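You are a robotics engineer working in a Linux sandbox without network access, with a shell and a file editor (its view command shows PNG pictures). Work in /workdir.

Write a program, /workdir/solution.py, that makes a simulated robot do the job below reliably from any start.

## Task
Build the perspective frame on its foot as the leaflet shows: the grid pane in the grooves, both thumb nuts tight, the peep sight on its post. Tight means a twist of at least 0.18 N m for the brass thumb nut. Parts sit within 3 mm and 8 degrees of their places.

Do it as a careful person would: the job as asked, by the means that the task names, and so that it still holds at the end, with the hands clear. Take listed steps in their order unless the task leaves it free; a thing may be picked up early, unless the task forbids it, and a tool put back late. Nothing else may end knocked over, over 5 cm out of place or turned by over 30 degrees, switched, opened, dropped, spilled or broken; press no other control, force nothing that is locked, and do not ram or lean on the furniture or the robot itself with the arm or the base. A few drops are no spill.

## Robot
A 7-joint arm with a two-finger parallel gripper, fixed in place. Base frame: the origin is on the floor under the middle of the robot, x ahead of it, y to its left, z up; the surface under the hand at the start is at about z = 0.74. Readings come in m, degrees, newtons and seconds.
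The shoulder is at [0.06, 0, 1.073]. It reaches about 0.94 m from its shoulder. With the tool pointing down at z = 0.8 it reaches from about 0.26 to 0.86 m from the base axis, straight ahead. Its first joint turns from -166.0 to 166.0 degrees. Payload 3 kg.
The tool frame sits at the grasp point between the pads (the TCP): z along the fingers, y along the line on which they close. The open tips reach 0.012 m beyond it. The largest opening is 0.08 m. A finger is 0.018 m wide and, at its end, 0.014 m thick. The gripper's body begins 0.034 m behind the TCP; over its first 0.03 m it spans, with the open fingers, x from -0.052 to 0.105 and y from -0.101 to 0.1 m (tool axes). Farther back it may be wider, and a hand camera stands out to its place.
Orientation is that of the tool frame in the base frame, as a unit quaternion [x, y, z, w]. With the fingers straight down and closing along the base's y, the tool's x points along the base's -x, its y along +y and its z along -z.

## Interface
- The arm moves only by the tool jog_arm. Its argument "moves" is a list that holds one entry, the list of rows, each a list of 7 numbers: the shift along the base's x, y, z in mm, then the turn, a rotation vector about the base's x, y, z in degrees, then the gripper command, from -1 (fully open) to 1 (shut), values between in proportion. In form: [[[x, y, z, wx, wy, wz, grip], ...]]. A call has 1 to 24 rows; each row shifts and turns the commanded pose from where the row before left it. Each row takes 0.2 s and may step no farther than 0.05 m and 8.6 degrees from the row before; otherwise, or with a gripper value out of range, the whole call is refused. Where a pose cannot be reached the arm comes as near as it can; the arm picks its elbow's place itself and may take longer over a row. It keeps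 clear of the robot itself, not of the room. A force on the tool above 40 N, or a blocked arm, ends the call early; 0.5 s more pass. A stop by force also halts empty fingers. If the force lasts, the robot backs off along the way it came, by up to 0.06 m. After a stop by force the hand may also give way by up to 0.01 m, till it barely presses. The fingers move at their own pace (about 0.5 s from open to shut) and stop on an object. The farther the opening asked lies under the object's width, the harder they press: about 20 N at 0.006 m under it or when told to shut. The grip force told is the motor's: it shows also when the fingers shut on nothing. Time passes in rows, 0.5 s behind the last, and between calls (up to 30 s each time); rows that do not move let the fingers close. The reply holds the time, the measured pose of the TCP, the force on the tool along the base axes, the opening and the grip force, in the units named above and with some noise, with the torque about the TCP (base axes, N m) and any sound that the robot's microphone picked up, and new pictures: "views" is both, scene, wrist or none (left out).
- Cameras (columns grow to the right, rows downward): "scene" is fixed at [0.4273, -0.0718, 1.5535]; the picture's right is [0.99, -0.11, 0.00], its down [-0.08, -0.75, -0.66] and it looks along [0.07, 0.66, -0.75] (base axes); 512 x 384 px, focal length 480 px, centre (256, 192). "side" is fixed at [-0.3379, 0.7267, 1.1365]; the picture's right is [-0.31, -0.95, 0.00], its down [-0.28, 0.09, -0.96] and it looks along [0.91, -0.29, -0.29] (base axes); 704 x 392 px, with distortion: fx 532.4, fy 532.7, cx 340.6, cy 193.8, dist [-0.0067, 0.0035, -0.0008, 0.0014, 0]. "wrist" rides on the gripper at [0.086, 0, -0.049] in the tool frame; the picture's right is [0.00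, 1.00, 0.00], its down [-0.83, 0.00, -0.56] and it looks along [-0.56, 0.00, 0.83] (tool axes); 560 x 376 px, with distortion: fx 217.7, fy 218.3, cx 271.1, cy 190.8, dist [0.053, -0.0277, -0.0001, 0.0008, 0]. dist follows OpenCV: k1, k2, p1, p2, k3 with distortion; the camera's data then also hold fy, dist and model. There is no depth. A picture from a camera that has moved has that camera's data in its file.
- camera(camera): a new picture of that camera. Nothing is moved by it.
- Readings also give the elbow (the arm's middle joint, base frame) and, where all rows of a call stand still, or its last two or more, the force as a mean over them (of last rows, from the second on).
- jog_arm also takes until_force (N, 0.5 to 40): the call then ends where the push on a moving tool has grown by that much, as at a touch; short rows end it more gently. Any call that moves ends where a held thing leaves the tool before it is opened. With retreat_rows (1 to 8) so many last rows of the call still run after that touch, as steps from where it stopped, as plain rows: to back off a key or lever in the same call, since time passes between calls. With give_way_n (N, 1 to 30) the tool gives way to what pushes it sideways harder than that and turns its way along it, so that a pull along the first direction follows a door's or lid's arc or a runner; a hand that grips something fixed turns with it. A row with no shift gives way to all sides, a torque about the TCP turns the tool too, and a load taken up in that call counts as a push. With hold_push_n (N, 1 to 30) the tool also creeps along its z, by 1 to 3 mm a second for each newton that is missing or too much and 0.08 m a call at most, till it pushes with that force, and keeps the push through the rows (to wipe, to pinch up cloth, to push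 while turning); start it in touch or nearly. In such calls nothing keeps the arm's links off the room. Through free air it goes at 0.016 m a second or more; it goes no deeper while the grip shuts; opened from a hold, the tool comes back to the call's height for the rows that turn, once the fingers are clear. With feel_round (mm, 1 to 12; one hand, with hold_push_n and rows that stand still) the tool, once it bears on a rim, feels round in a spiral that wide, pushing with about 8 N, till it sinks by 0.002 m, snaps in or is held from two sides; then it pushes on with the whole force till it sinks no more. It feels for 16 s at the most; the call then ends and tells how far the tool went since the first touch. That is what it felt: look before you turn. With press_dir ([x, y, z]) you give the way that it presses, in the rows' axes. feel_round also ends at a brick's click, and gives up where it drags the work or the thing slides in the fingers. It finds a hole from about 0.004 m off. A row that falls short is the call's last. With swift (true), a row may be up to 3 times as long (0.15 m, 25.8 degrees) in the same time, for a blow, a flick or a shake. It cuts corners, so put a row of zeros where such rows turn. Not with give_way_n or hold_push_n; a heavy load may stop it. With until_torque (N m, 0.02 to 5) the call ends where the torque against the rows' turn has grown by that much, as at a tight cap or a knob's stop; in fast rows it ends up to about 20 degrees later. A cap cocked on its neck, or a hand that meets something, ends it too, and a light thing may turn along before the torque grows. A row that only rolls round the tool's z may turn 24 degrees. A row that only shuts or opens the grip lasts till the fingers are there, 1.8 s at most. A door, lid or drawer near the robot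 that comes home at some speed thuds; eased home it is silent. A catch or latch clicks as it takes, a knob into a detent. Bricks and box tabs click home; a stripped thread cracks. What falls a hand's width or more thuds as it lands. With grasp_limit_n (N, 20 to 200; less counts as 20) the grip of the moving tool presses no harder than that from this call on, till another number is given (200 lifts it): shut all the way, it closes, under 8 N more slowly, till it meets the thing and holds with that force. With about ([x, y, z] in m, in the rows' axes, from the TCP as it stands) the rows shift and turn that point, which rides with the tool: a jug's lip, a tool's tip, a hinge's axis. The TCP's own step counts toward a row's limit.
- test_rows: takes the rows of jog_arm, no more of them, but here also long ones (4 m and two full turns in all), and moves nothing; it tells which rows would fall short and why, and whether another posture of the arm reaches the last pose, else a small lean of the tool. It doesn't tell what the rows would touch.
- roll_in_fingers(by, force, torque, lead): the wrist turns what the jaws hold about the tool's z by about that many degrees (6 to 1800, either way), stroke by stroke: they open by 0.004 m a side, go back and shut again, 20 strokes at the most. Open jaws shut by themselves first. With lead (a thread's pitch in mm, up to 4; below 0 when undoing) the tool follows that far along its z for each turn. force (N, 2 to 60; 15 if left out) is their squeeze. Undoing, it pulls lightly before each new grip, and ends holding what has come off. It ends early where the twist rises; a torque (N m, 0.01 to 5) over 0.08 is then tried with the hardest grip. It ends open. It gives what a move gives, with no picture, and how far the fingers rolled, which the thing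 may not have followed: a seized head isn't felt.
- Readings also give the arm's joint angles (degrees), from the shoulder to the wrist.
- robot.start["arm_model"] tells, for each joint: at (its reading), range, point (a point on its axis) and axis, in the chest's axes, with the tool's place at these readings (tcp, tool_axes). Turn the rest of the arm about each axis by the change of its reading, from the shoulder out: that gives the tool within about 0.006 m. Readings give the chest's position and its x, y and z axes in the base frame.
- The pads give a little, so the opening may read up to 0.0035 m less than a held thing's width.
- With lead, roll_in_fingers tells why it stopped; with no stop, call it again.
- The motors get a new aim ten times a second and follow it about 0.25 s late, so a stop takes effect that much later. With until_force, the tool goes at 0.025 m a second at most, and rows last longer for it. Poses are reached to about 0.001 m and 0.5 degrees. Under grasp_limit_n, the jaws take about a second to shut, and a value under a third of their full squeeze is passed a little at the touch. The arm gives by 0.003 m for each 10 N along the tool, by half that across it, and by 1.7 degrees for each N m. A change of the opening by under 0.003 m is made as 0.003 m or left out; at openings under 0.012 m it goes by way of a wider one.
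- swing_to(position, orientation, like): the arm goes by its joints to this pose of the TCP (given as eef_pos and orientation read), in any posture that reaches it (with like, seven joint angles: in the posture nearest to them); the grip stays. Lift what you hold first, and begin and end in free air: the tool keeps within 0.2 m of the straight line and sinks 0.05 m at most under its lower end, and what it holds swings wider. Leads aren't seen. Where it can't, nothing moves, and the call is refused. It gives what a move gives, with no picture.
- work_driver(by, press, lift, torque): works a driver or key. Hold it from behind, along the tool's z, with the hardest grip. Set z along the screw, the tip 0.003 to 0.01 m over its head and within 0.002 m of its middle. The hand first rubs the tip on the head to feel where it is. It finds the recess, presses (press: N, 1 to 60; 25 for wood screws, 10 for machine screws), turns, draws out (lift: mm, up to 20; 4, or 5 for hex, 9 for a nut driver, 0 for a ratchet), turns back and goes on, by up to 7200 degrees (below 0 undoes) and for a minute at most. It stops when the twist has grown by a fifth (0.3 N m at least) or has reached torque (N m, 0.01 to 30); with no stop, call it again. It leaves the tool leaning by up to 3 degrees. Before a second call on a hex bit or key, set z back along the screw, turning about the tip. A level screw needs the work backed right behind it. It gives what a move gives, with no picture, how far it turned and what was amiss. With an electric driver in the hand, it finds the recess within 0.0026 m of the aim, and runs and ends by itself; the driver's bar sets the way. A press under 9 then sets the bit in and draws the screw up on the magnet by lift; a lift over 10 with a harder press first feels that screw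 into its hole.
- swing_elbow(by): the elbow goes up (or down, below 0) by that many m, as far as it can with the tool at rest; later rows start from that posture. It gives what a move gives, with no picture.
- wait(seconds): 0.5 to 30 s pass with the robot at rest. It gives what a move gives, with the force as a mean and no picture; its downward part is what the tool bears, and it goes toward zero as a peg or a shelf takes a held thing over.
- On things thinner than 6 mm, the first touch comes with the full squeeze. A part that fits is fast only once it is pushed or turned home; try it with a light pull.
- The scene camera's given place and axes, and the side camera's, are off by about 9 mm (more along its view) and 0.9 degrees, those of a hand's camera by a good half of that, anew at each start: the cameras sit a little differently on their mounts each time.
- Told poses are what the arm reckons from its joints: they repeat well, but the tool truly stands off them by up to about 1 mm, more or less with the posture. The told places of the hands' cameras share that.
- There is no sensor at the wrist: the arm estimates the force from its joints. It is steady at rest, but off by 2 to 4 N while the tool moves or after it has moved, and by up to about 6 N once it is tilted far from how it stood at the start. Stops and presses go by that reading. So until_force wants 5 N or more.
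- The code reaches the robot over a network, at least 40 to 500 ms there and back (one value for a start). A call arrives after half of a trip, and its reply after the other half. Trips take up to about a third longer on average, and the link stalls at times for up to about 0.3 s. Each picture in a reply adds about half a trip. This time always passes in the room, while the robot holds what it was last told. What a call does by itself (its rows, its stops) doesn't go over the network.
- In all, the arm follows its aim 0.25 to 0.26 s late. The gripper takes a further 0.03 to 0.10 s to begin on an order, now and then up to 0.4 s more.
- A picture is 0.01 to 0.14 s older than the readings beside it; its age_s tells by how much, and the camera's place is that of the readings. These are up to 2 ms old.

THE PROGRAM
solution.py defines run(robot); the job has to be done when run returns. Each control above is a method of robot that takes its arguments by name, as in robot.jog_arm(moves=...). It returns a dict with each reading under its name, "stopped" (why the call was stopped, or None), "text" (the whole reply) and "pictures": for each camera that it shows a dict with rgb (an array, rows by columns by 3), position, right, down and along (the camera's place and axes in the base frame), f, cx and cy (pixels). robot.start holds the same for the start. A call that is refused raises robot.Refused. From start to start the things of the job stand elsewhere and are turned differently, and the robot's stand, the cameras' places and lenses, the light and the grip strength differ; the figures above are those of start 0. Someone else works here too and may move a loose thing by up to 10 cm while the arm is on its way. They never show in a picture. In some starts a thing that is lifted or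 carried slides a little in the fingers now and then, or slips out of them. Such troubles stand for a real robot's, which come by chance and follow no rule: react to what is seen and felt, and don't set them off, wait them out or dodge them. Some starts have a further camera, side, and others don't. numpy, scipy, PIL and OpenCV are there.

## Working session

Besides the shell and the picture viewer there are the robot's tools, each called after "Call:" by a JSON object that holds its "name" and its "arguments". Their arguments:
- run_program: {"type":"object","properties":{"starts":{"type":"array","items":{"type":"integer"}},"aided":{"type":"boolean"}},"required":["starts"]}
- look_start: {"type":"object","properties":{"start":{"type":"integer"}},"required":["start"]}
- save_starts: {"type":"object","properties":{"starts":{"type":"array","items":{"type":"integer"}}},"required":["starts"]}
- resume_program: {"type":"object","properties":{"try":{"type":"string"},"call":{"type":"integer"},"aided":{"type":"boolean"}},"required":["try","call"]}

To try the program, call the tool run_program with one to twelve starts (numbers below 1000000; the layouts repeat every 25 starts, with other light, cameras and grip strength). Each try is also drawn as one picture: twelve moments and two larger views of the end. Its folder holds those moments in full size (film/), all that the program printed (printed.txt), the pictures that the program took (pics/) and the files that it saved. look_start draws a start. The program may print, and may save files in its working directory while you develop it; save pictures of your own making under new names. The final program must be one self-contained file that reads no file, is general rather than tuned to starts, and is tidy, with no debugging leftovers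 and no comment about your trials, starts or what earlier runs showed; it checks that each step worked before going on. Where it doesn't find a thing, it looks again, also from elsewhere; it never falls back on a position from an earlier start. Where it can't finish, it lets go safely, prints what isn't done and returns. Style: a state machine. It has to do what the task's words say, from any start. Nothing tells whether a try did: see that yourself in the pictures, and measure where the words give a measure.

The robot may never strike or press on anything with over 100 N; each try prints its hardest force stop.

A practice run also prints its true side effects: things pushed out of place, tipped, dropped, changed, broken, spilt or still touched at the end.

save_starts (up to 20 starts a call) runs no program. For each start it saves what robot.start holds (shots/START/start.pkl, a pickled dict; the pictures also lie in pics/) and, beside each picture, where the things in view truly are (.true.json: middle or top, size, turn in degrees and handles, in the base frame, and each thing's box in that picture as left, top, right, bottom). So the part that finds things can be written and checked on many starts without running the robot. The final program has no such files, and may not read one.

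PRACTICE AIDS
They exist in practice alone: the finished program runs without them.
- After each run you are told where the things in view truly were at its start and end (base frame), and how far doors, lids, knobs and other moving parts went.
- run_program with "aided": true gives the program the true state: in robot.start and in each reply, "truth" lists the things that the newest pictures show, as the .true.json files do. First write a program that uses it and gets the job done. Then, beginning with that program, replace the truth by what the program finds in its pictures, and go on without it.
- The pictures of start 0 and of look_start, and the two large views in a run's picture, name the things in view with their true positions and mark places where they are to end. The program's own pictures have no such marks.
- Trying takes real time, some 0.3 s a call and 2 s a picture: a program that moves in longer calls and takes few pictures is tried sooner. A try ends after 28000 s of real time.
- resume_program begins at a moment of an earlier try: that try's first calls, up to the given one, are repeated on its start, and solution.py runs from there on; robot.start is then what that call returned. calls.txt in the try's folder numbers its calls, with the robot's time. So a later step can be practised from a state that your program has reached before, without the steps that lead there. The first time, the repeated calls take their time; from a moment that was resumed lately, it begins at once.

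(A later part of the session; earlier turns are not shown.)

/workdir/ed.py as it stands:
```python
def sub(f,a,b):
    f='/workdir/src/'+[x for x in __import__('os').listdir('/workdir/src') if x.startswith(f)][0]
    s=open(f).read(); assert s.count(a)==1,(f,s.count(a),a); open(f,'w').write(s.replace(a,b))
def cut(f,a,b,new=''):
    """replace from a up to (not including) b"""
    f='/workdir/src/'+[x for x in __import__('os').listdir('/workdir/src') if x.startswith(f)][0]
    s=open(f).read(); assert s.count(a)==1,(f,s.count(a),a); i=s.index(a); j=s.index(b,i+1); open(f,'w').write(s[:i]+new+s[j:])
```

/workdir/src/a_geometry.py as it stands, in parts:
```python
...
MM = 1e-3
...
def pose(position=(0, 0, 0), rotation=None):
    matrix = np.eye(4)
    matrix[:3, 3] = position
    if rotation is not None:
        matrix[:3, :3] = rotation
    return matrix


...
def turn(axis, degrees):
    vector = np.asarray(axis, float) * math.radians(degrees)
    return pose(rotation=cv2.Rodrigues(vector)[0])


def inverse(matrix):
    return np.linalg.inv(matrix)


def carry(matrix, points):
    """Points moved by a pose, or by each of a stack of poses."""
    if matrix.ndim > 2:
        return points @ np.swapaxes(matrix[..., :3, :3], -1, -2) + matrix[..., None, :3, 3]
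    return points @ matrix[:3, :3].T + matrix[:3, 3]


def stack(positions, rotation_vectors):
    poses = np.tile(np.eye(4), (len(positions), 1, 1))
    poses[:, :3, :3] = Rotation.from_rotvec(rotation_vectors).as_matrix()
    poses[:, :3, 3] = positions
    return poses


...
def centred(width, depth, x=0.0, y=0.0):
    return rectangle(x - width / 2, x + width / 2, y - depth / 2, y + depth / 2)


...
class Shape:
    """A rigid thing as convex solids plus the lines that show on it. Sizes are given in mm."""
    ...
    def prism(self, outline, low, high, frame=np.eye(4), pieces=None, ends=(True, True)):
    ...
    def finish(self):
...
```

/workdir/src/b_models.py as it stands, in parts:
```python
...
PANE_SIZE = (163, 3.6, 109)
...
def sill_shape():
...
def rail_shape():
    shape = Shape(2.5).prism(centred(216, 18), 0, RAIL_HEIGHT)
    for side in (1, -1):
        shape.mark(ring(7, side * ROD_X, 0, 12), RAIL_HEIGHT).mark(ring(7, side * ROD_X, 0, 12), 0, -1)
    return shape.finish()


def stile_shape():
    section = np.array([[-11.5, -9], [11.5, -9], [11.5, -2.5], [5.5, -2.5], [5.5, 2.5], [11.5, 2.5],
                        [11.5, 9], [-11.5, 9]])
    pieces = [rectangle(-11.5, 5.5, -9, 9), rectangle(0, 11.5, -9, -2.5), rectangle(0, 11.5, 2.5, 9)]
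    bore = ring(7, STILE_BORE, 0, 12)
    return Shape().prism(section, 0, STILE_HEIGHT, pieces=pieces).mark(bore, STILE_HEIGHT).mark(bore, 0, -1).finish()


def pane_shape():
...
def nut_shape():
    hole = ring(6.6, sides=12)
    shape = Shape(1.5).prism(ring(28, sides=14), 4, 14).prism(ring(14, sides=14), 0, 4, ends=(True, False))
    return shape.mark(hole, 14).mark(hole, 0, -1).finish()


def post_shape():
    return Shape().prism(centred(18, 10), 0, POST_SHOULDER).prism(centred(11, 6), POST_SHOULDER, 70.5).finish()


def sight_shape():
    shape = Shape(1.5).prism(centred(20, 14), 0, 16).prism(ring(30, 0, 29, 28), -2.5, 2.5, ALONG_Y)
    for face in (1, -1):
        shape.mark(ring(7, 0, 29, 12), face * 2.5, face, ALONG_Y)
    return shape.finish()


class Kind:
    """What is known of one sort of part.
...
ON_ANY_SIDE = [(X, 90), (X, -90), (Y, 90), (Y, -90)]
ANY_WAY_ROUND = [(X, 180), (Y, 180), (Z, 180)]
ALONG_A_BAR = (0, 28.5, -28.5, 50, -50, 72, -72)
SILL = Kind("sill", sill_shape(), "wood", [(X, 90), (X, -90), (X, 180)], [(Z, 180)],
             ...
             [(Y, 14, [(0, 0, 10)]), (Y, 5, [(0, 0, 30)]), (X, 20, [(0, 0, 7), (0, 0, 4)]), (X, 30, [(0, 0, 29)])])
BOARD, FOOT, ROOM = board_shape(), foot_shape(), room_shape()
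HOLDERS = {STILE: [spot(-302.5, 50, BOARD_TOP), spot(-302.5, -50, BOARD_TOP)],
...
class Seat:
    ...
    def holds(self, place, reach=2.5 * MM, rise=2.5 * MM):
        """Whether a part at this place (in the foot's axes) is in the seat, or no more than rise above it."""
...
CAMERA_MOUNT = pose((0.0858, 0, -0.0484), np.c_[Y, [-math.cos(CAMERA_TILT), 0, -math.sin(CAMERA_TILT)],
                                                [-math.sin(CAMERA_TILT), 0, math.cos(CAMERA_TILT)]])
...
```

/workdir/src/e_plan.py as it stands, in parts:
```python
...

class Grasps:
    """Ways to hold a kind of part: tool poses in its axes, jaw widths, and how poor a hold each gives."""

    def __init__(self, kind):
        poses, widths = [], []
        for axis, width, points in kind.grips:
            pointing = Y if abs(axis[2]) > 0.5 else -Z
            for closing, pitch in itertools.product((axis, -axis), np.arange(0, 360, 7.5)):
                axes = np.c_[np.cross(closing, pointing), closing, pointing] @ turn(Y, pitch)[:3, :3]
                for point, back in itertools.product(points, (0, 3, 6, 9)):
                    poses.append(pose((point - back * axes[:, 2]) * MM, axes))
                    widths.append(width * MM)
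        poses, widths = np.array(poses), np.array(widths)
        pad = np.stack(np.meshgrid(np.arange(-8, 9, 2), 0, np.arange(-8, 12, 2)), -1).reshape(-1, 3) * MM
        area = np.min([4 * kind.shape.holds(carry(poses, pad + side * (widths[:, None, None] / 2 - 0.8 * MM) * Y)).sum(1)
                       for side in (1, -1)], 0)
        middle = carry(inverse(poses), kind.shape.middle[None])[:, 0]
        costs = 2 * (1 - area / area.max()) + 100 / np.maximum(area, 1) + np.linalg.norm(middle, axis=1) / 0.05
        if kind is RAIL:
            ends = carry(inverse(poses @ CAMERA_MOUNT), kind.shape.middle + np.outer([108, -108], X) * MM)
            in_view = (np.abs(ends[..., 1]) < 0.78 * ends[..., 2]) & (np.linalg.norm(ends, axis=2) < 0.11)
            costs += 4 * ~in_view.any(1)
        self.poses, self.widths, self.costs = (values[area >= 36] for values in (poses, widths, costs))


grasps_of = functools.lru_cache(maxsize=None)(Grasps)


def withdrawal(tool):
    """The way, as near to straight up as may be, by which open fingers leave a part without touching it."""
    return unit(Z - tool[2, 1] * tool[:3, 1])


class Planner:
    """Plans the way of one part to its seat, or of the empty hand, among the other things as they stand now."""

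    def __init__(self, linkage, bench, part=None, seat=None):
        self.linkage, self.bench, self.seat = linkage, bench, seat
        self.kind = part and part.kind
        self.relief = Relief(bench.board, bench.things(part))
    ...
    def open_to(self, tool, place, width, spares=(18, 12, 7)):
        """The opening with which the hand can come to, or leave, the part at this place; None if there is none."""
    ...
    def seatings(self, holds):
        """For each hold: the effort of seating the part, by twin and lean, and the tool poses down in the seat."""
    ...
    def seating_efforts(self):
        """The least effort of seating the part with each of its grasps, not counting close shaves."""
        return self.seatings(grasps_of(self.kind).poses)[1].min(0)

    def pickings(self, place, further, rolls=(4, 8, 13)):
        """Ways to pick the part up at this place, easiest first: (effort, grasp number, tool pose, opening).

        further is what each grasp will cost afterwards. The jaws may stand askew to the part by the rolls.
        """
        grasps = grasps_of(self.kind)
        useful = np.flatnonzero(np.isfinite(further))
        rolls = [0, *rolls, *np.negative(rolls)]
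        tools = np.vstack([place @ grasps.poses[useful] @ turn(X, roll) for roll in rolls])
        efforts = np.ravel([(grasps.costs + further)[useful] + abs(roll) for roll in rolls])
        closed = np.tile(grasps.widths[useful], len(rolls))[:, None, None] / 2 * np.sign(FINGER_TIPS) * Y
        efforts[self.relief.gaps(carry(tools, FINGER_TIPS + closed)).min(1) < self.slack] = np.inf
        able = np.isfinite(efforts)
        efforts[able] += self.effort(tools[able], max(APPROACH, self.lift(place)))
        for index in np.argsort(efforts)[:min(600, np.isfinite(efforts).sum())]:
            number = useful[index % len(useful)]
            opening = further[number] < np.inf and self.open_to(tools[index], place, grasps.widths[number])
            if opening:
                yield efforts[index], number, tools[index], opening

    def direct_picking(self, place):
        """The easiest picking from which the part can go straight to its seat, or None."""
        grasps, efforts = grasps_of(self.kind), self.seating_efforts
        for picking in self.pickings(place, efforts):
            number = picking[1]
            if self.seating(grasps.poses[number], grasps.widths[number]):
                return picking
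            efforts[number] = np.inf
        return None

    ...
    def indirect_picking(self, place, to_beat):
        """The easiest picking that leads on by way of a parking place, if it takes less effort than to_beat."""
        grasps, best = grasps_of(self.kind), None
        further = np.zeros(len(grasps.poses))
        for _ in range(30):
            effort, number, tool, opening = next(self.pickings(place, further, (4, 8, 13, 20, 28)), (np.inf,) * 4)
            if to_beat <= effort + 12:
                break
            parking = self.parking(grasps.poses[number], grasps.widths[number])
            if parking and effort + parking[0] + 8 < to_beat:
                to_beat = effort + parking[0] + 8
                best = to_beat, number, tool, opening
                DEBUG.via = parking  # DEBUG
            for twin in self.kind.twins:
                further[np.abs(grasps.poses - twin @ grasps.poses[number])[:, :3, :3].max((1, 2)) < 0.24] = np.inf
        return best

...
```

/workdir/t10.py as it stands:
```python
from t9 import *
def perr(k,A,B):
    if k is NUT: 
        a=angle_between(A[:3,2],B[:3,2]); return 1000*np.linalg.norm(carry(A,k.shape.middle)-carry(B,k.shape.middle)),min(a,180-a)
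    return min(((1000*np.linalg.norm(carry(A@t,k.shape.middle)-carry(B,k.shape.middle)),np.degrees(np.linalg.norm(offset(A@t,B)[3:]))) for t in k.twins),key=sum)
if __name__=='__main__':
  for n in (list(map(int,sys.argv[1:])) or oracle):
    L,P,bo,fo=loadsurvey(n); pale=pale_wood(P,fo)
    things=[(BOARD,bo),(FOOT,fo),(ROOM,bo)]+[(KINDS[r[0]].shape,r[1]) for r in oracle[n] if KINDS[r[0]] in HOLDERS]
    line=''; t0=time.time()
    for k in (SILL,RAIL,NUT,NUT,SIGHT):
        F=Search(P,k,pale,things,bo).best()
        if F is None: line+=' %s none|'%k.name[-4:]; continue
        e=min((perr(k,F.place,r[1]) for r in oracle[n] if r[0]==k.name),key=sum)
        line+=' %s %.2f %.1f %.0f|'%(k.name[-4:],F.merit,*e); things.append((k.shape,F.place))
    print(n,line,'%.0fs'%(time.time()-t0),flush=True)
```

View /workdir/v/a.png

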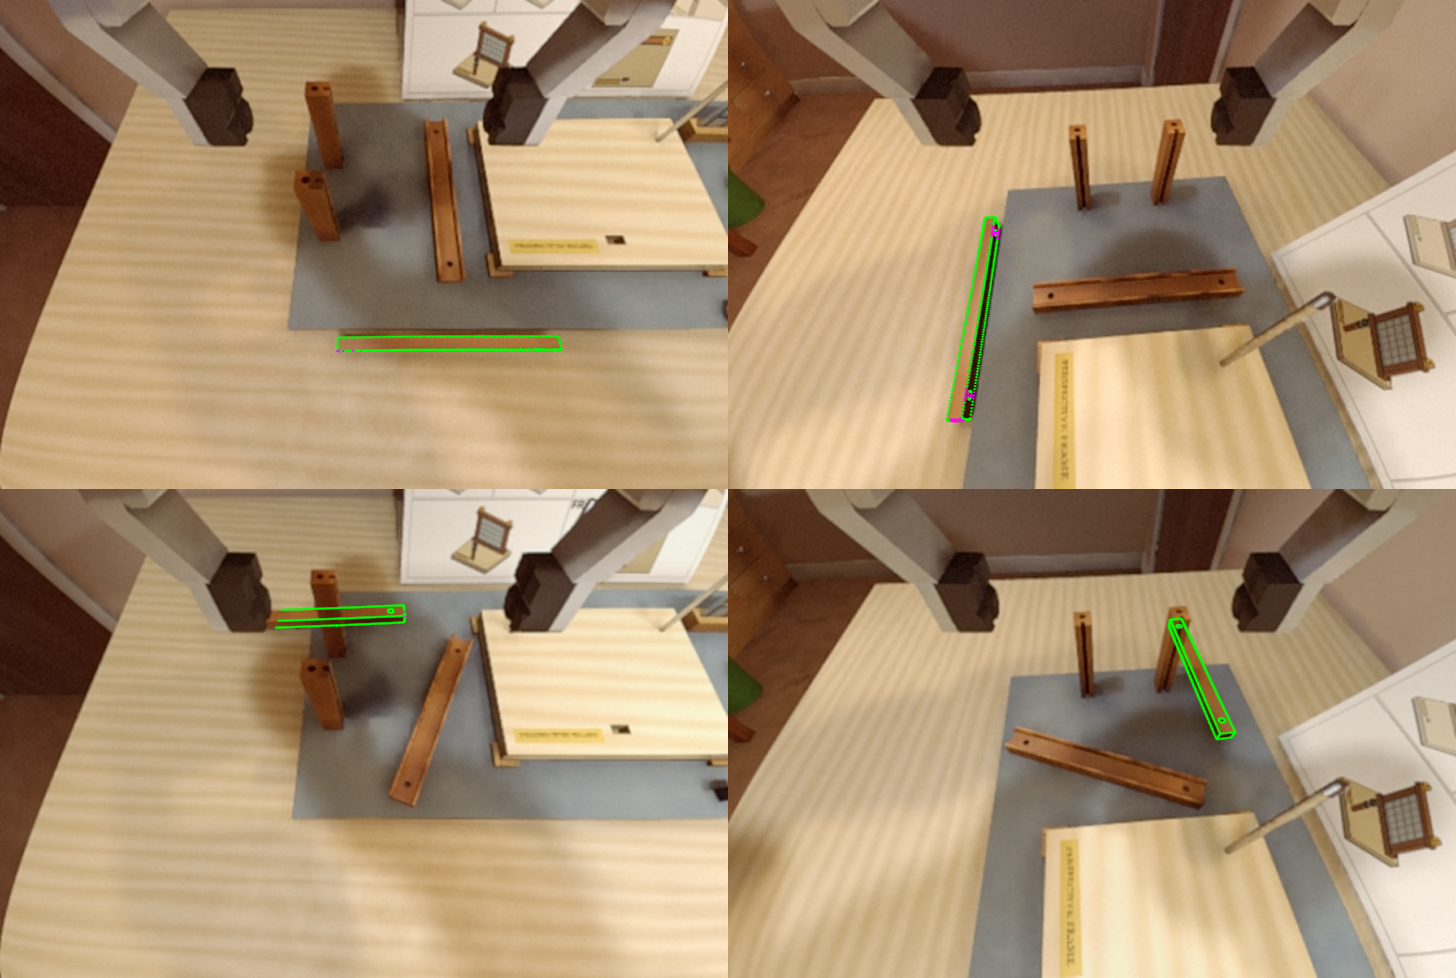

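```bash
cd /workdir && cat > e1.py <<'EOF'
from ed import *
cut('b','ALONG_A_BAR = ','BOARD, FOOT, ROOM =','''ALONG_A_BAR = (0, 28.5, 50, 72, 96)
SILL = Kind("sill", sill_shape(), "wood", [(X, 90), (X, -90), (X, 180)], [(Z, 180)],
            [(Y, 26.8, [(x, 0, 12) for x in ALONG_A_BAR]), (Z, 18, [(x, 0, 9) for x in ALONG_A_BAR])])
RAIL = Kind("head rail", rail_shape(), "wood", [(X, 90), (X, -90), (X, 180)], ANY_WAY_ROUND,
            [(axis, width, [(x, 0, 6) for x in ALONG_A_BAR]) for axis, width in ((Y, 18), (Z, 12))])
STILE = Kind("stile", stile_shape(), "wood", ON_ANY_SIDE, [(X, 180)],
             [(axis, width, [(0, 0, z) for z in (98, 80, 55)]) for axis, width in ((X, 23), (Y, 18))])
PANE = Kind("grid pane", pane_shape(), "grid", [(X, 90)], ANY_WAY_ROUND,
            [(Y, 3.6, [(x, 0, 99) for x in (8, 30, 50, 58, 70)])],
            Shape(0.8).prism(centred(*PANE_SIZE[:2]), 0, PANE_SIZE[2]).finish())
NUT = Kind("thumb nut", nut_shape(), "brass", [(X, 90), (X, -90), (X, 180)], [(Z, k * 360 / 14) for k in range(1, 14)],
           [(axis, 27.3, [(0, 0, 10)]) for axis in (X, Y)])
POST = Kind("post", post_shape(), "wood", ON_ANY_SIDE, [(Z, 180)],
            [(axis, width, [(0, 0, z) for z in (51, 38, 20)]) for axis, width in ((X, 18), (Y, 10))])
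SIGHT = Kind("peep sight", sight_shape(), "black", [(X, 99), (X, -99), (Y, 80), (Y, -80), (Y, 90)], [(Z, 180)],
             [(Y, 14, [(0, 0, 10)]), (Y, 5, [(0, 0, 30)]), (X, 20, [(0, 0, 7)]), (X, 30, [(0, 0, 29)])])
''')
cut('e','class Grasps:','grasps_of =','''class Grasps:
    """Ways to hold a kind of part: tool poses in its axes, jaw widths, and how poor a hold each gives.

    Grasps that differ only by one of the part's twins have the same family, a number among the founders.
    """

    def __init__(self, kind):
        poses, widths = [], []
        asides = (0, 4, -4, 8, -8) if kind.shape.radius < 30 * MM else (0,)
        for axis, width, points in kind.grips:
            pointing = Y if abs(axis[2]) > 0.5 else -Z
            for closing, pitch in itertools.product((axis, -axis), np.arange(0, 360, 7.5)):
                axes = np.c_[np.cross(closing, pointing), closing, pointing] @ turn(Y, pitch)[:3, :3]
                for point, aside, back in itertools.product(points, asides, (0, 3, 6, 9, 12, 14.5, 17)):
                    poses.append(pose((point + axes @ [aside, 0, -back]) * MM, axes))
                    widths.append(width * MM)
        poses, widths = np.array(poses), np.array(widths)

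        def met(outline, beyond):
            points = np.stack(np.meshgrid(*outline), -1).reshape(-1, 3) * MM
            reach = (widths[:, None, None] / 2 + beyond * MM) * Y
            return np.array([kind.shape.holds(carry(poses, points + side * reach)).sum(1) for side in (1, -1)])

        area = 4 * met((np.arange(-8, 9, 2), 0, np.arange(-7, 12, 2)), -0.8).min(0)
        fitting = (area >= 20) & ~met((np.linspace(-10, 10, 7), 0, np.linspace(-8, 13, 7)), 1).any(0)
        middle = carry(inverse(poses), kind.shape.middle[None])[:, 0]
        costs = 2 * (1 - area / area.max()) + 150 / np.maximum(area, 1) + np.linalg.norm(middle, axis=1) / 0.05
        if kind is RAIL:
            ends = carry(inverse(poses @ CAMERA_MOUNT), kind.shape.middle + np.outer([108, -108], X) * MM)
            in_view = (np.abs(ends[..., 1]) < 0.78 * ends[..., 2]) & (np.linalg.norm(ends, axis=2) < 0.11)
            costs += 4 * ~in_view.any(1)
        self.founders = poses[fitting]
        poses = np.vstack([twin @ self.founders for twin in kind.twins])
        distinct = np.unique(np.round(poses.reshape(-1, 16) + 1e-7, 4), axis=0, return_index=True)[1]
        self.poses, self.family = poses[distinct], distinct % len(self.founders)
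        self.widths, self.costs = widths[fitting][self.family], costs[fitting][self.family]


''')
sub('e','''        return self.seatings(grasps_of(self.kind).poses)[1].min(0)''','''        grasps = grasps_of(self.kind)
        return self.seatings(grasps.founders)[1].min(0)[grasps.family]''')
cut('e','''        for index in np.argsort(efforts)[:min(600''','''    def direct_picking(''','''        order = (index for index in np.argsort(efforts)[:np.isfinite(efforts).sum()] if further[useful[index % len(useful)]] < np.inf)
        for index in itertools.islice(order, 900):
            number = useful[index % len(useful)]
            opening = self.open_to(tools[index], place, grasps.widths[number])
            if opening:
                yield efforts[index], number, tools[index], opening

''')
sub('e','''            efforts[number] = np.inf
''','''            efforts[grasps.family == grasps.family[number]] = np.inf
''')
cut('e','''        for _ in range(30):
            effort, number''','''            if to_beat <= effort''','''        for effort, number, tool, opening in itertools.islice(self.pickings(place, further, (4, 8, 13, 20, 28)), 30):
''')
EOF
python e1.py; (python t13.py 100 101 102 103 104 105 106 107 108 109 110 111 > /tmp/a.txt 2>&1 & python t13.py 112 113 114 115 116 118 119 120 121 122 123 124 >/tmp/b.txt 2>&1; wait; cat /tmp/a.txt /tmp/b.txt | grep -v "left stile  \[[89] \|pane  \[[89]\|pane  \[10" | cut -c1-300)
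```

```text
100 peep sight  [31 s2.2 g[ 0. 10.  9.] w20 sl47 roll-0 4s seat lean 0.0 sl53]
101 left thumb n  [12 s2.2 g[-0. -0. 22.] w27 sl55 roll-0 1s seat lean 0.0 sl0]
102 peep sight  [30 s2.2 g[  0. -12.  11.] w20 sl47 roll-0 3s seat lean 0.0 sl53]
104 sill  [21 s2.2 g[-70.   0.  21.] w27 sl15 roll-0 2s seat lean 7.5 sl17]
104 right stile  [11 s2.2 g[ 0.  0. 80.] w18 sl0 roll0 1s park (-200,-100,12) z[-0. -0.  1.] sl0 tip0 dz0] [3 s2.2 g[  0.   1. 101.] w23 sl15 roll-0 1s seat lean 0.0 sl15]
104 grid pane  NONE 1s
104 head rail  [18 s2.2 g[-28.   0.  15.] w18 sl0 roll0 1s seat lean 3.0 sl3]
105 head rail  [41 s2.2 g[-28. -17.   6.] w12 sl4 roll4 1s park (0,-82,48) z[-0.  0. -1.] sl45 tip45 dz-0] [3 s2.2 g[28.  0. -3.] w18 sl0 roll0 1s seat lean 0.0 sl0]
105 left thumb n  [12 s2.2 g[-0. -0. 22.] w27 sl54 roll0 1s seat lean 0.0 sl0]
107 right thumb   [22 s2.2 g[ 0. -3.  6.] w27 sl7 roll0 3s park (-200,-30,12) z[0. 0. 1.] sl17 tip65 dz0] [2 s2.2 g[ 0.  0. 16.] w27 sl0 roll0 1s seat lean 0.0 sl0]
109 right thumb   [14 s2.2 g[-0. -0. 19.] w27 sl46 roll0 1s seat lean 0.0 sl0]
110 grid pane  [18 s2.2 g[-64.   0. 112.] w4 sl24 roll8 1s seat lean 0.0 sl22]
110 left thumb n  [12 s2.2 g[-3.  1. 15.] w27 sl3 roll-0 1s park (-70,-62,36) z[ 0. -0.  1.] sl15 tip104 dz-0] [2 s2.2 g[-0. -0. 16.] w27 sl0 roll0 1s seat lean 0.0 sl0]
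111 right thumb   [15 s2.2 g[-1.  2. 12.] w27 sl4 roll-0 1s park (-200,-30,12) z[0. 0. 1.] sl12 tip42 dz-0] [2 s2.2 g[-0. -0. 16.] w27 sl0 roll0 1s seat lean 0.0 sl0]
112 left thumb n  [14 s2.2 g[ 0. -1. 15.] w27 sl5 roll0 1s park (-200,-30,12) z[-0.  0.  1.] sl7 tip168 dz-0] [2 s2.2 g[-0. -0. 16.] w27 sl0 roll0 1s seat lean 0.0 sl0]
112 peep sight  [24 s2.2 g[ 0. 10.  9.] w20 sl47 roll-0 4s seat lean 0.0 sl53]
113 right thumb   [14 s2.2 g[ 1.  1. 20.] w27 sl13 roll-0 1s park (70,-62,37) z[-0. -0.  1.] sl15 tip129 dz-0] [2 s2.2 g[ 0.  0. 16.] w27 sl0 roll-0 1s seat lean 0.0 sl0]
114 sill  [19 s2.2 g[-28.   0.  18.] w27 sl0 roll-0 2s seat lean 4.5 sl5]
114 right stile  [12 s2.2 g[ 2.  0. 86.] w18 sl15 roll0 1s park (-200,-100,12) z[-0. -0.  1.] sl15 tip0 dz-0] [3 s2.2 g[  0.   1. 101.] w23 sl15 roll0 1s seat lean 0.0 sl15]
114 left stile  [13 s2.2 g[  0.  -5. 105.] w23 sl38 roll0 0s seat lean 0.0 sl38]
114 grid pane  [42 s2.2 g[-58.   0.  99.] w4 sl15 roll13 0s seat lean 6.0 sl10]
114 head rail  [18 s2.2 g[-72.   0.   6.] w18 sl0 roll0 1s seat lean 3.0 sl3]
115 head rail  [24 s2.2 g[-96.   0.  -9.] w18 sl13 roll13 1s seat lean 0.0 sl0]
116 left thumb n  [14 s2.2 g[-1.  2. 12.] w27 sl7 roll-0 1s park (-200,-30,12) z[-0. -0.  1.] sl10 tip143 dz-0] [2 s2.2 g[-0. -0. 16.] w27 sl0 roll0 1s seat lean 0.0 sl0]
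120 right thumb   [15 s2.2 g[-1. -2. 12.] w27 sl4 roll-0 1s park (-200,-30,12) z[ 0. -0.  1.] sl12 tip42 dz-0] [2 s2.2 g[-0. -0. 16.] w27 sl0 roll0 1s seat lean 0.0 sl0]
121 right thumb   [13 s2.2 g[-0. -0. 19.] w27 sl50 roll-4 1s seat lean 0.0 sl0]
121 left thumb n  [116 s2.2 g[-3. -6. -5.] w27 sl52 roll-0 5s park (92,-80,50) z[-1.  0.  0.] sl32 tip154 dz-0] [17 s2.2 g[ 0.  7. 10.] w27 sl30 roll-0 3s park (-85,-80,37) z[ 0. -0.  1.] sl20 tip40 dz-0] [2 s2.2 g[-0. -0. 16.] w27 sl0 roll0 1s seat lean 0.0 sl0]
121 peep sight  [12 s2.2 g[-4.  0. 34.] w5 sl35 roll-0 0s seat lean 0.0 sl45]
122 left stile  [13 s2.2 g[ 0.  0. 80.] w23 sl23 roll-0 1s park (-200,-30,12) z[0. 0. 1.] sl22 tip0 dz0] [2 s2.2 g[  0.  -0. 101.] w23 sl8 roll-0 1s seat lean 0.0 sl8]
122 right thumb   [14 s2.2 g[ 1.  2. 12.] w27 sl7 roll0 1s park (-200,-30,12) z[0. 0. 1.] sl2 tip155 dz-0] [2 s2.2 g[-0. -0. 16.] w27 sl0 roll-0 1s seat lean 0.0 sl0]
122 peep sight  [31 s2.2 g[0. 9. 5.] w20 sl6 roll-0 2s park (-189,-11,21) z[-0.49 -0.86 -0.16] sl1 tip5 dz-0] [20 s2.2 g[ 0. 10.  9.] w20 sl46 roll-0 2s seat lean 0.0 sl53]
123 left thumb n  [20 s2.2 g[-4.  3. 18.] w27 sl29 roll0 1s park (-70,-62,36) z[0. 0. 1.] sl15 tip129 dz-0] [2 s2.2 g[ 0.  0. 16.] w27 sl0 roll-0 1s seat lean 0.0 sl0]
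```

```bash
cd /workdir && wc -l src/*.py dbg.py && cat src/a_geometry.py && cat dbg.py
```

```text
  240 src/a_geometry.py
  228 src/b_models.py
  392 src/c_vision.py
  165 src/d_arm.py
  349 src/e_plan.py
  460 src/f_job.py
   61 dbg.py
 1895 total
import collections
import functools
import itertools
import math
import operator

import cv2
import numpy as np
from scipy import ndimage
from scipy.spatial import cKDTree
from scipy.spatial.transform import Rotation

MM = 1e-3
X, Y, Z = np.eye(3)


# --------------------------------------------------------------------------------------
# Poses (4 x 4 matrices, metres) and solids
# --------------------------------------------------------------------------------------
def pose(position=(0, 0, 0), rotation=None):
    matrix = np.eye(4)
    matrix[:3, 3] = position
    if rotation is not None:
        matrix[:3, :3] = rotation
    return matrix


def shift(x=0.0, y=0.0, z=0.0):
    return pose((x, y, z))


def turn(axis, degrees):
    vector = np.asarray(axis, float) * math.radians(degrees)
    return pose(rotation=cv2.Rodrigues(vector)[0])


def inverse(matrix):
    return np.linalg.inv(matrix)


def carry(matrix, points):
    """Points moved by a pose, or by each of a stack of poses."""
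    if matrix.ndim > 2:
        return points @ np.swapaxes(matrix[..., :3, :3], -1, -2) + matrix[..., None, :3, 3]
    return points @ matrix[:3, :3].T + matrix[:3, 3]


def stack(positions, rotation_vectors):
    poses = np.tile(np.eye(4), (len(positions), 1, 1))
    poses[:, :3, :3] = Rotation.from_rotvec(rotation_vectors).as_matrix()
    poses[:, :3, 3] = positions
    return poses


def rotation_vector(rotation):
    return Rotation.from_matrix(rotation[:3, :3]).as_rotvec()


def slant(tools):
    """How far the fingers point away from straight down, in degrees."""
    return np.degrees(np.arccos(np.clip(-tools[..., 2, 2], -1, 1)))


def nudge(matrix, step):
    """The pose shifted by step[:3] and turned by step[3:], both in its own axes."""
    return matrix @ pose(step[:3], cv2.Rodrigues(np.array(step[3:], float))[0])


def offset(first, second):
    """The step that nudges the first pose onto the second."""
    between = inverse(first) @ second
    return np.r_[between[:3, 3], rotation_vector(between)]


def unit(vector):
    return vector / np.maximum(np.linalg.norm(vector, axis=-1, keepdims=True), 1e-12)


def angle_between(first, second):
    return math.degrees(math.acos(np.clip(unit(first) @ unit(second), -1, 1)))


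def ramp(value, low, high):
    return np.clip((value - low) / (high - low), 0, 1)


def rectangle(x0, x1, y0, y1):
    return np.array([[x0, y0], [x1, y0], [x1, y1], [x0, y1]], float)


def centred(width, depth, x=0.0, y=0.0):
    return rectangle(x - width / 2, x + width / 2, y - depth / 2, y + depth / 2)


def ring(diameter, x=0.0, y=0.0, sides=20):
    angles = np.arange(sides) * 2 * np.pi / sides
    return np.c_[x + diameter / 2 * np.cos(angles), y + diameter / 2 * np.sin(angles)]


ALONG_X = pose(rotation=np.c_[Y, Z, X])
ALONG_Y = pose(rotation=np.c_[X, Z, -Y])


class Shape:
    """A rigid thing as convex solids plus the lines that show on it. Sizes are given in mm."""

    def __init__(self, spacing=2.0):
        self.spacing = spacing
        self.solids = []
        self.corners = []
        self.lines = []

    def solid(self, outline, low, high, frame=np.eye(4)):
        sides = np.roll(outline, -1, 0) - outline
        outward = unit(np.c_[sides[:, 1], -sides[:, 0], np.zeros(len(sides))])
        normals = np.vstack([outward, Z, -Z]) @ frame[:3, :3].T
        reach = np.r_[np.sum(outward[:, :2] * outline, 1), high, -low] * MM
        self.solids.append((normals, reach + normals @ frame[:3, 3]))
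        corners = np.vstack([np.c_[outline, np.full(len(outline), z)] for z in (low, high)])
        self.corners.append(carry(frame, corners * MM))
        return self

    def line(self, start, end, first, second, frame=np.eye(4), kind=0):
        """A line between two faces. Kind 0 is a crease, 1 shows only in outline, 2 is a dark stroke."""
        start, end = np.array(start, float), np.array(end, float)
        count = max(1, round(np.linalg.norm(end - start) / self.spacing))
        points = start + (np.arange(count)[:, None] + 0.5) / count * (end - start)
        axes = np.array([unit(end - start), first, second]) @ frame[:3, :3].T
        self.lines.append(np.c_[carry(frame, points * MM), np.tile(np.r_[axes.ravel(), kind], (count, 1))])
        return self

    def mark(self, outline, level, facing=1, frame=np.eye(4)):
        for start, end in zip(outline, np.roll(outline, -1, 0)):
            self.line((*start, level), (*end, level), facing * Z, facing * Z, frame)
        return self

    def prism(self, outline, low, high, frame=np.eye(4), pieces=None, ends=(True, True)):
        for piece in [outline] if pieces is None else pieces:
            self.solid(piece, low, high, frame)
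        following = np.roll(outline, -1, 0)
        sides = following - outline
        outward = unit(np.c_[sides[:, 1], -sides[:, 0], np.zeros(len(sides))])
        for k, (start, end) in enumerate(zip(outline, following)):
            for level, cap, shown in ((low, -Z, ends[0]), (high, Z, ends[1])):
                if shown:
                    self.line((*start, level), (*end, level), outward[k], cap, frame)
            rounded = outward[k] @ outward[k - 1] > 0.8
            self.line((*start, low), (*start, high), outward[k], outward[k - 1], frame, int(rounded))
        return self

    def finish(self):
        table = np.vstack(self.lines) if self.lines else np.zeros((0, 13))
        self.points, self.tangents, self.first, self.second = (table[:, k:k + 3] for k in (0, 3, 6, 9))
        self.kinds = table[:, 12].astype(int)
        self.hull = np.vstack(self.corners) if self.corners else self.points
        self.middle = (self.hull.min(0) + self.hull.max(0)) / 2
        self.radius = np.linalg.norm(self.hull - self.middle, axis=1).max()
        return self

    def blocks(self, eye, points, margin=0.25 * MM):
        """Which of the points this shape hides from the eye (both in the shape's own axes)."""
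        hidden = np.zeros(len(points), bool)
        rays = points - eye
        along = np.clip(rays @ (self.middle - eye) / np.sum(rays * rays, 1), 0, 1)
        near = np.flatnonzero(np.linalg.norm(eye + along[:, None] * rays - self.middle, axis=1) < self.radius + abs(margin))
        if not len(near):
            return hidden
        for normals, reach in self.solids:
            slope = rays[near] @ normals.T
            slope[np.abs(slope) < 1e-12] = 1e-12
            meet = (reach - margin - normals @ eye) / slope
            enter = np.where(slope < 0, meet, 0).max(1)
            leave = np.where(slope > 0, meet, 1).min(1)
            hidden[near] |= enter < leave
        return hidden

    def holds(self, points, margin=0.0):
        """Which of the points (in the shape's own axes) lie inside it, or within the margin of it."""
        inside = np.zeros(points.shape[:-1], bool)
        for normals, reach in self.solids:
            inside |= (points @ normals.T - reach).max(-1) < margin
        return inside

    def skin(self, spacing, depth=0.0):
        """Points spread over the surface, moved inward by depth."""
        found = []
        for (normals, reach), corners in zip(self.solids, self.corners):
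            low, high = corners.min(0) + depth, corners.max(0) - depth
            steps = [np.linspace(a, b, max(2, math.ceil((b - a) / spacing) + 1)) for a, b in zip(low, high)]
            grid = np.stack(np.meshgrid(*steps), -1).reshape(-1, 3)
            beyond = grid @ normals.T - reach + depth
            outmost = beyond.max(1)
            near = np.abs(outmost) < spacing / 2
            grid = grid[near] - normals[beyond[near].argmax(1)] * outmost[near, None]
            found.append(grid[(grid @ normals.T - reach + depth).max(1) < 0.3 * MM])
        return np.vstack(found)


class Relief:
    """The height of things over the table, on a millimetre grid in the board's axes."""

    SIZE = np.array([1200, 900])

    def __init__(self, board, things):
        self.back = inverse(board)
        self.heights = np.zeros(self.SIZE, np.float32)
        self.layers = {0: self.heights}
        for shape, place in things:
            for solid, corners in zip(shape.solids, shape.corners):
                self.add(*solid, corners, self.back @ place)

    def cells(self, points):
        return np.clip(np.rint(points[..., :2] / MM + self.SIZE / 2).astype(int), 0, self.SIZE - 1)

    def add(self, normals, reach, corners, place):
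        cells = self.cells(carry(place, corners))
        low, high = cells.min(0), cells.max(0) + 1
        normals = normals @ place[:3, :3].T
        xs, ys = ((np.arange(low[k], high[k]) - self.SIZE[k] / 2) * MM for k in (0, 1))
        top, bottom = np.full((len(xs), len(ys)), np.inf), -np.inf
        for (x, y, z), limit in zip(normals, reach + normals @ place[:3, 3]):
            level = (limit - x * xs[:, None] - y * ys) / math.copysign(max(abs(z), 1e-6), z)
            top, bottom = (np.minimum(top, level), bottom) if math.copysign(1, z) > 0 else (top, np.maximum(bottom, level))
        patch = self.heights[low[0]:high[0], low[1]:high[1]]
        patch[:] = np.where(top > bottom, np.maximum(patch, top), patch)

    def gaps(self, points, berth=0):
        """How high points lie over whatever stands within berth (mm) of them."""
        if berth not in self.layers:
            form = cv2.MORPH_ELLIPSE if berth < 12 else cv2.MORPH_RECT
            self.layers[berth] = cv2.dilate(self.heights, cv2.getStructuringElement(form, (2 * berth + 1,) * 2))
        points = carry(self.back, points)
        cells = self.cells(points)
        return points[..., 2] - self.layers[berth][cells[..., 0], cells[..., 1]]

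    def settle(self, places, points):
        """The poses raised or lowered until the points (in their axes) just touch what is under them."""
        places = places.copy()
        places[..., 2, 3] -= self.gaps(carry(places, points)).min(-1)
        return places
import pickle, time, sys, os
np.set_printoptions(precision=2, suppress=True, linewidth=220)
class DEBUG:
    B = np.eye(4); log = []; verbose = True; out = None; calls = 0; pics = 0; last = {}; fits = []; curves = []
    @classmethod
    def say(c, *a):
        if c.out is None: c.out = open('debug.txt', 'w')
        print(*a, file=c.out, flush=True)
    @classmethod
    def reply(c, arm):
        c.calls += 1
        if not c.verbose: return
        l = arm.reply; o = inverse(c.B) @ arm.pose; R = c.B[:3, :3].T
        skip = ('time_s','eef_pos','orientation','ft_force','ft_torque','opening','grip_force','joint angles','elbow','chest position','chest axes',"joints allow a turn about the tool's z of",'mean force','stops so far','truth')
        extra = [x[:200] for x in l['text'].split('\n') if x.split(':')[0] not in skip and not x.startswith(('picture','wrist','scene','side'))]
        c.say('   .%d t%.0f' % (c.calls - 1, l['time_s']), (o[:3, 3] * 1000).round(1), 'F', (R @ arm.force).round(1), 'T', R @ arm.torque, 'op %.1f %.0f' % (l['opening'] * 1000, l['grip_force']), 'q', arm.joints.round().astype(int), (l['stopped'] or '')[:90], extra or '')
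    @classmethod
    def step(c, s): return '[%.2f %.2f %.2f | %.2f %.2f %.2f]' % (*(s[:3] * 1000), *np.degrees(s[3:]))
    @classmethod
    def where(c, T, kind=None):
        T = inverse(c.B) @ T; p = T[:3, 3] if kind is None else carry(T, kind.shape.middle)
        return '(%.1f,%.1f,%.1f) z%s x%.0f' % (*(p * 1000), T[:3, 2].round(2), np.degrees(np.arctan2(T[1, 0], T[0, 0])))
    @classmethod
    def state(c, job, state):
        c.say('==', state.__name__, job.seat and job.seat.name, 'call', c.calls - 1)
        ix = lambda l, v: l.index(v) if v in l else None
        d = {k: v for k, v in vars(job).items() if isinstance(v, (np.ndarray, float, int, type(None), str))}
        c.snaps[c.calls - 1, state.__name__] = dict(fields=d, seat=ix(job.seats, job.seat), part=ix(job.bench.parts, job.part), board=job.bench.board, foot=job.bench.foot, parts=[(p.place, ix(job.seats, p.seat)) for p in job.bench.parts], aim=job.arm.aim, squeeze=job.arm.squeeze, state=state.__name__, call=c.calls - 1)
        pickle.dump(c.snaps, open('snaps.pkl', 'wb'))
        if c.stop and c.stop(job, state): c.save(); raise SystemExit
    snaps = {}; snap = None; stop = None
    @classmethod
    def resume(c, job):
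        if c.snap is None: return None
        import base64
        s = pickle.loads(base64.b64decode(c.snap)); vars(job).update(s['fields']); b = job.bench
        b.board, b.foot = s['board'], s['foot']; c.B = b.board; c.calls = s['call'] + 1
        for p, (T, k) in zip(b.parts, s['parts']): p.place, p.seat = T, None if k is None else job.seats[k]
        job.seat = None if s['seat'] is None else job.seats[s['seat']]; job.part = None if s['part'] is None else b.parts[s['part']]
        job.arm.aim, job.arm.squeeze = s['aim'], s['squeeze']
        return getattr(job, s['state'])
    @classmethod
    def err(c, job, tag):
        h = job.height(); e = offset(job.bench.foot @ job.seat.course(h, job.lean), job.arm.pose @ inverse(job.hold) @ inverse(job.twin))
        c.say('  %-8s' % tag, c.step(e), 'h %.1f (%.1f) t %.0f F' % (h * 1000, (h - job.seat.depth) * 1000, job.arm.reply['time_s']), (c.B[:3, :3].T @ job.arm.force).round(1), job.arm.stopped[17:50])
    @classmethod
    def picture(c, job):
        r = job.arm.reply; c.pics += 1
        c.log.append(dict(call=c.calls - 1, reply={k: r[k] for k in ('pictures', 'eef_pos', 'orientation', 'opening', 'truth') if k in r}, mount=job.mount, hold=job.hold, seat=job.seat and job.seat.name, board=job.bench.board, foot=job.bench.foot, pale=job.pale, parts=[(p.kind.name, p.place, bool(p.seat)) for p in job.bench.parts], fits=[]))
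        if job.pale is not None:
            for t in r.get('truth', []):
                p = carry(inverse(c.B), np.array(t['centre'])) * 1000; old = c.last.setdefault(t['name'], [])
                if 'board' not in t['name'] and all(np.linalg.norm(p - q) > 1.6 for q in old):
                    old.append(p); c.say('      truth', t['name'], p.round(1), 'yaw %.0f tilt %d' % ((t['yaw'] + 225) % 360 - 180, t['tilt']))
    @classmethod
    def fit(c, picture, things):
        names = {k.shape: k.name for k in (SILL, RAIL, STILE, PANE, NUT, POST, SIGHT)}
        if c.log: c.log[-1]['fits'] += [(names.get(s, 'foot'), T) for s, T in things]
    @classmethod
    def save(c):
        pickle.dump(c.log, open('log.pkl', 'wb'))
```

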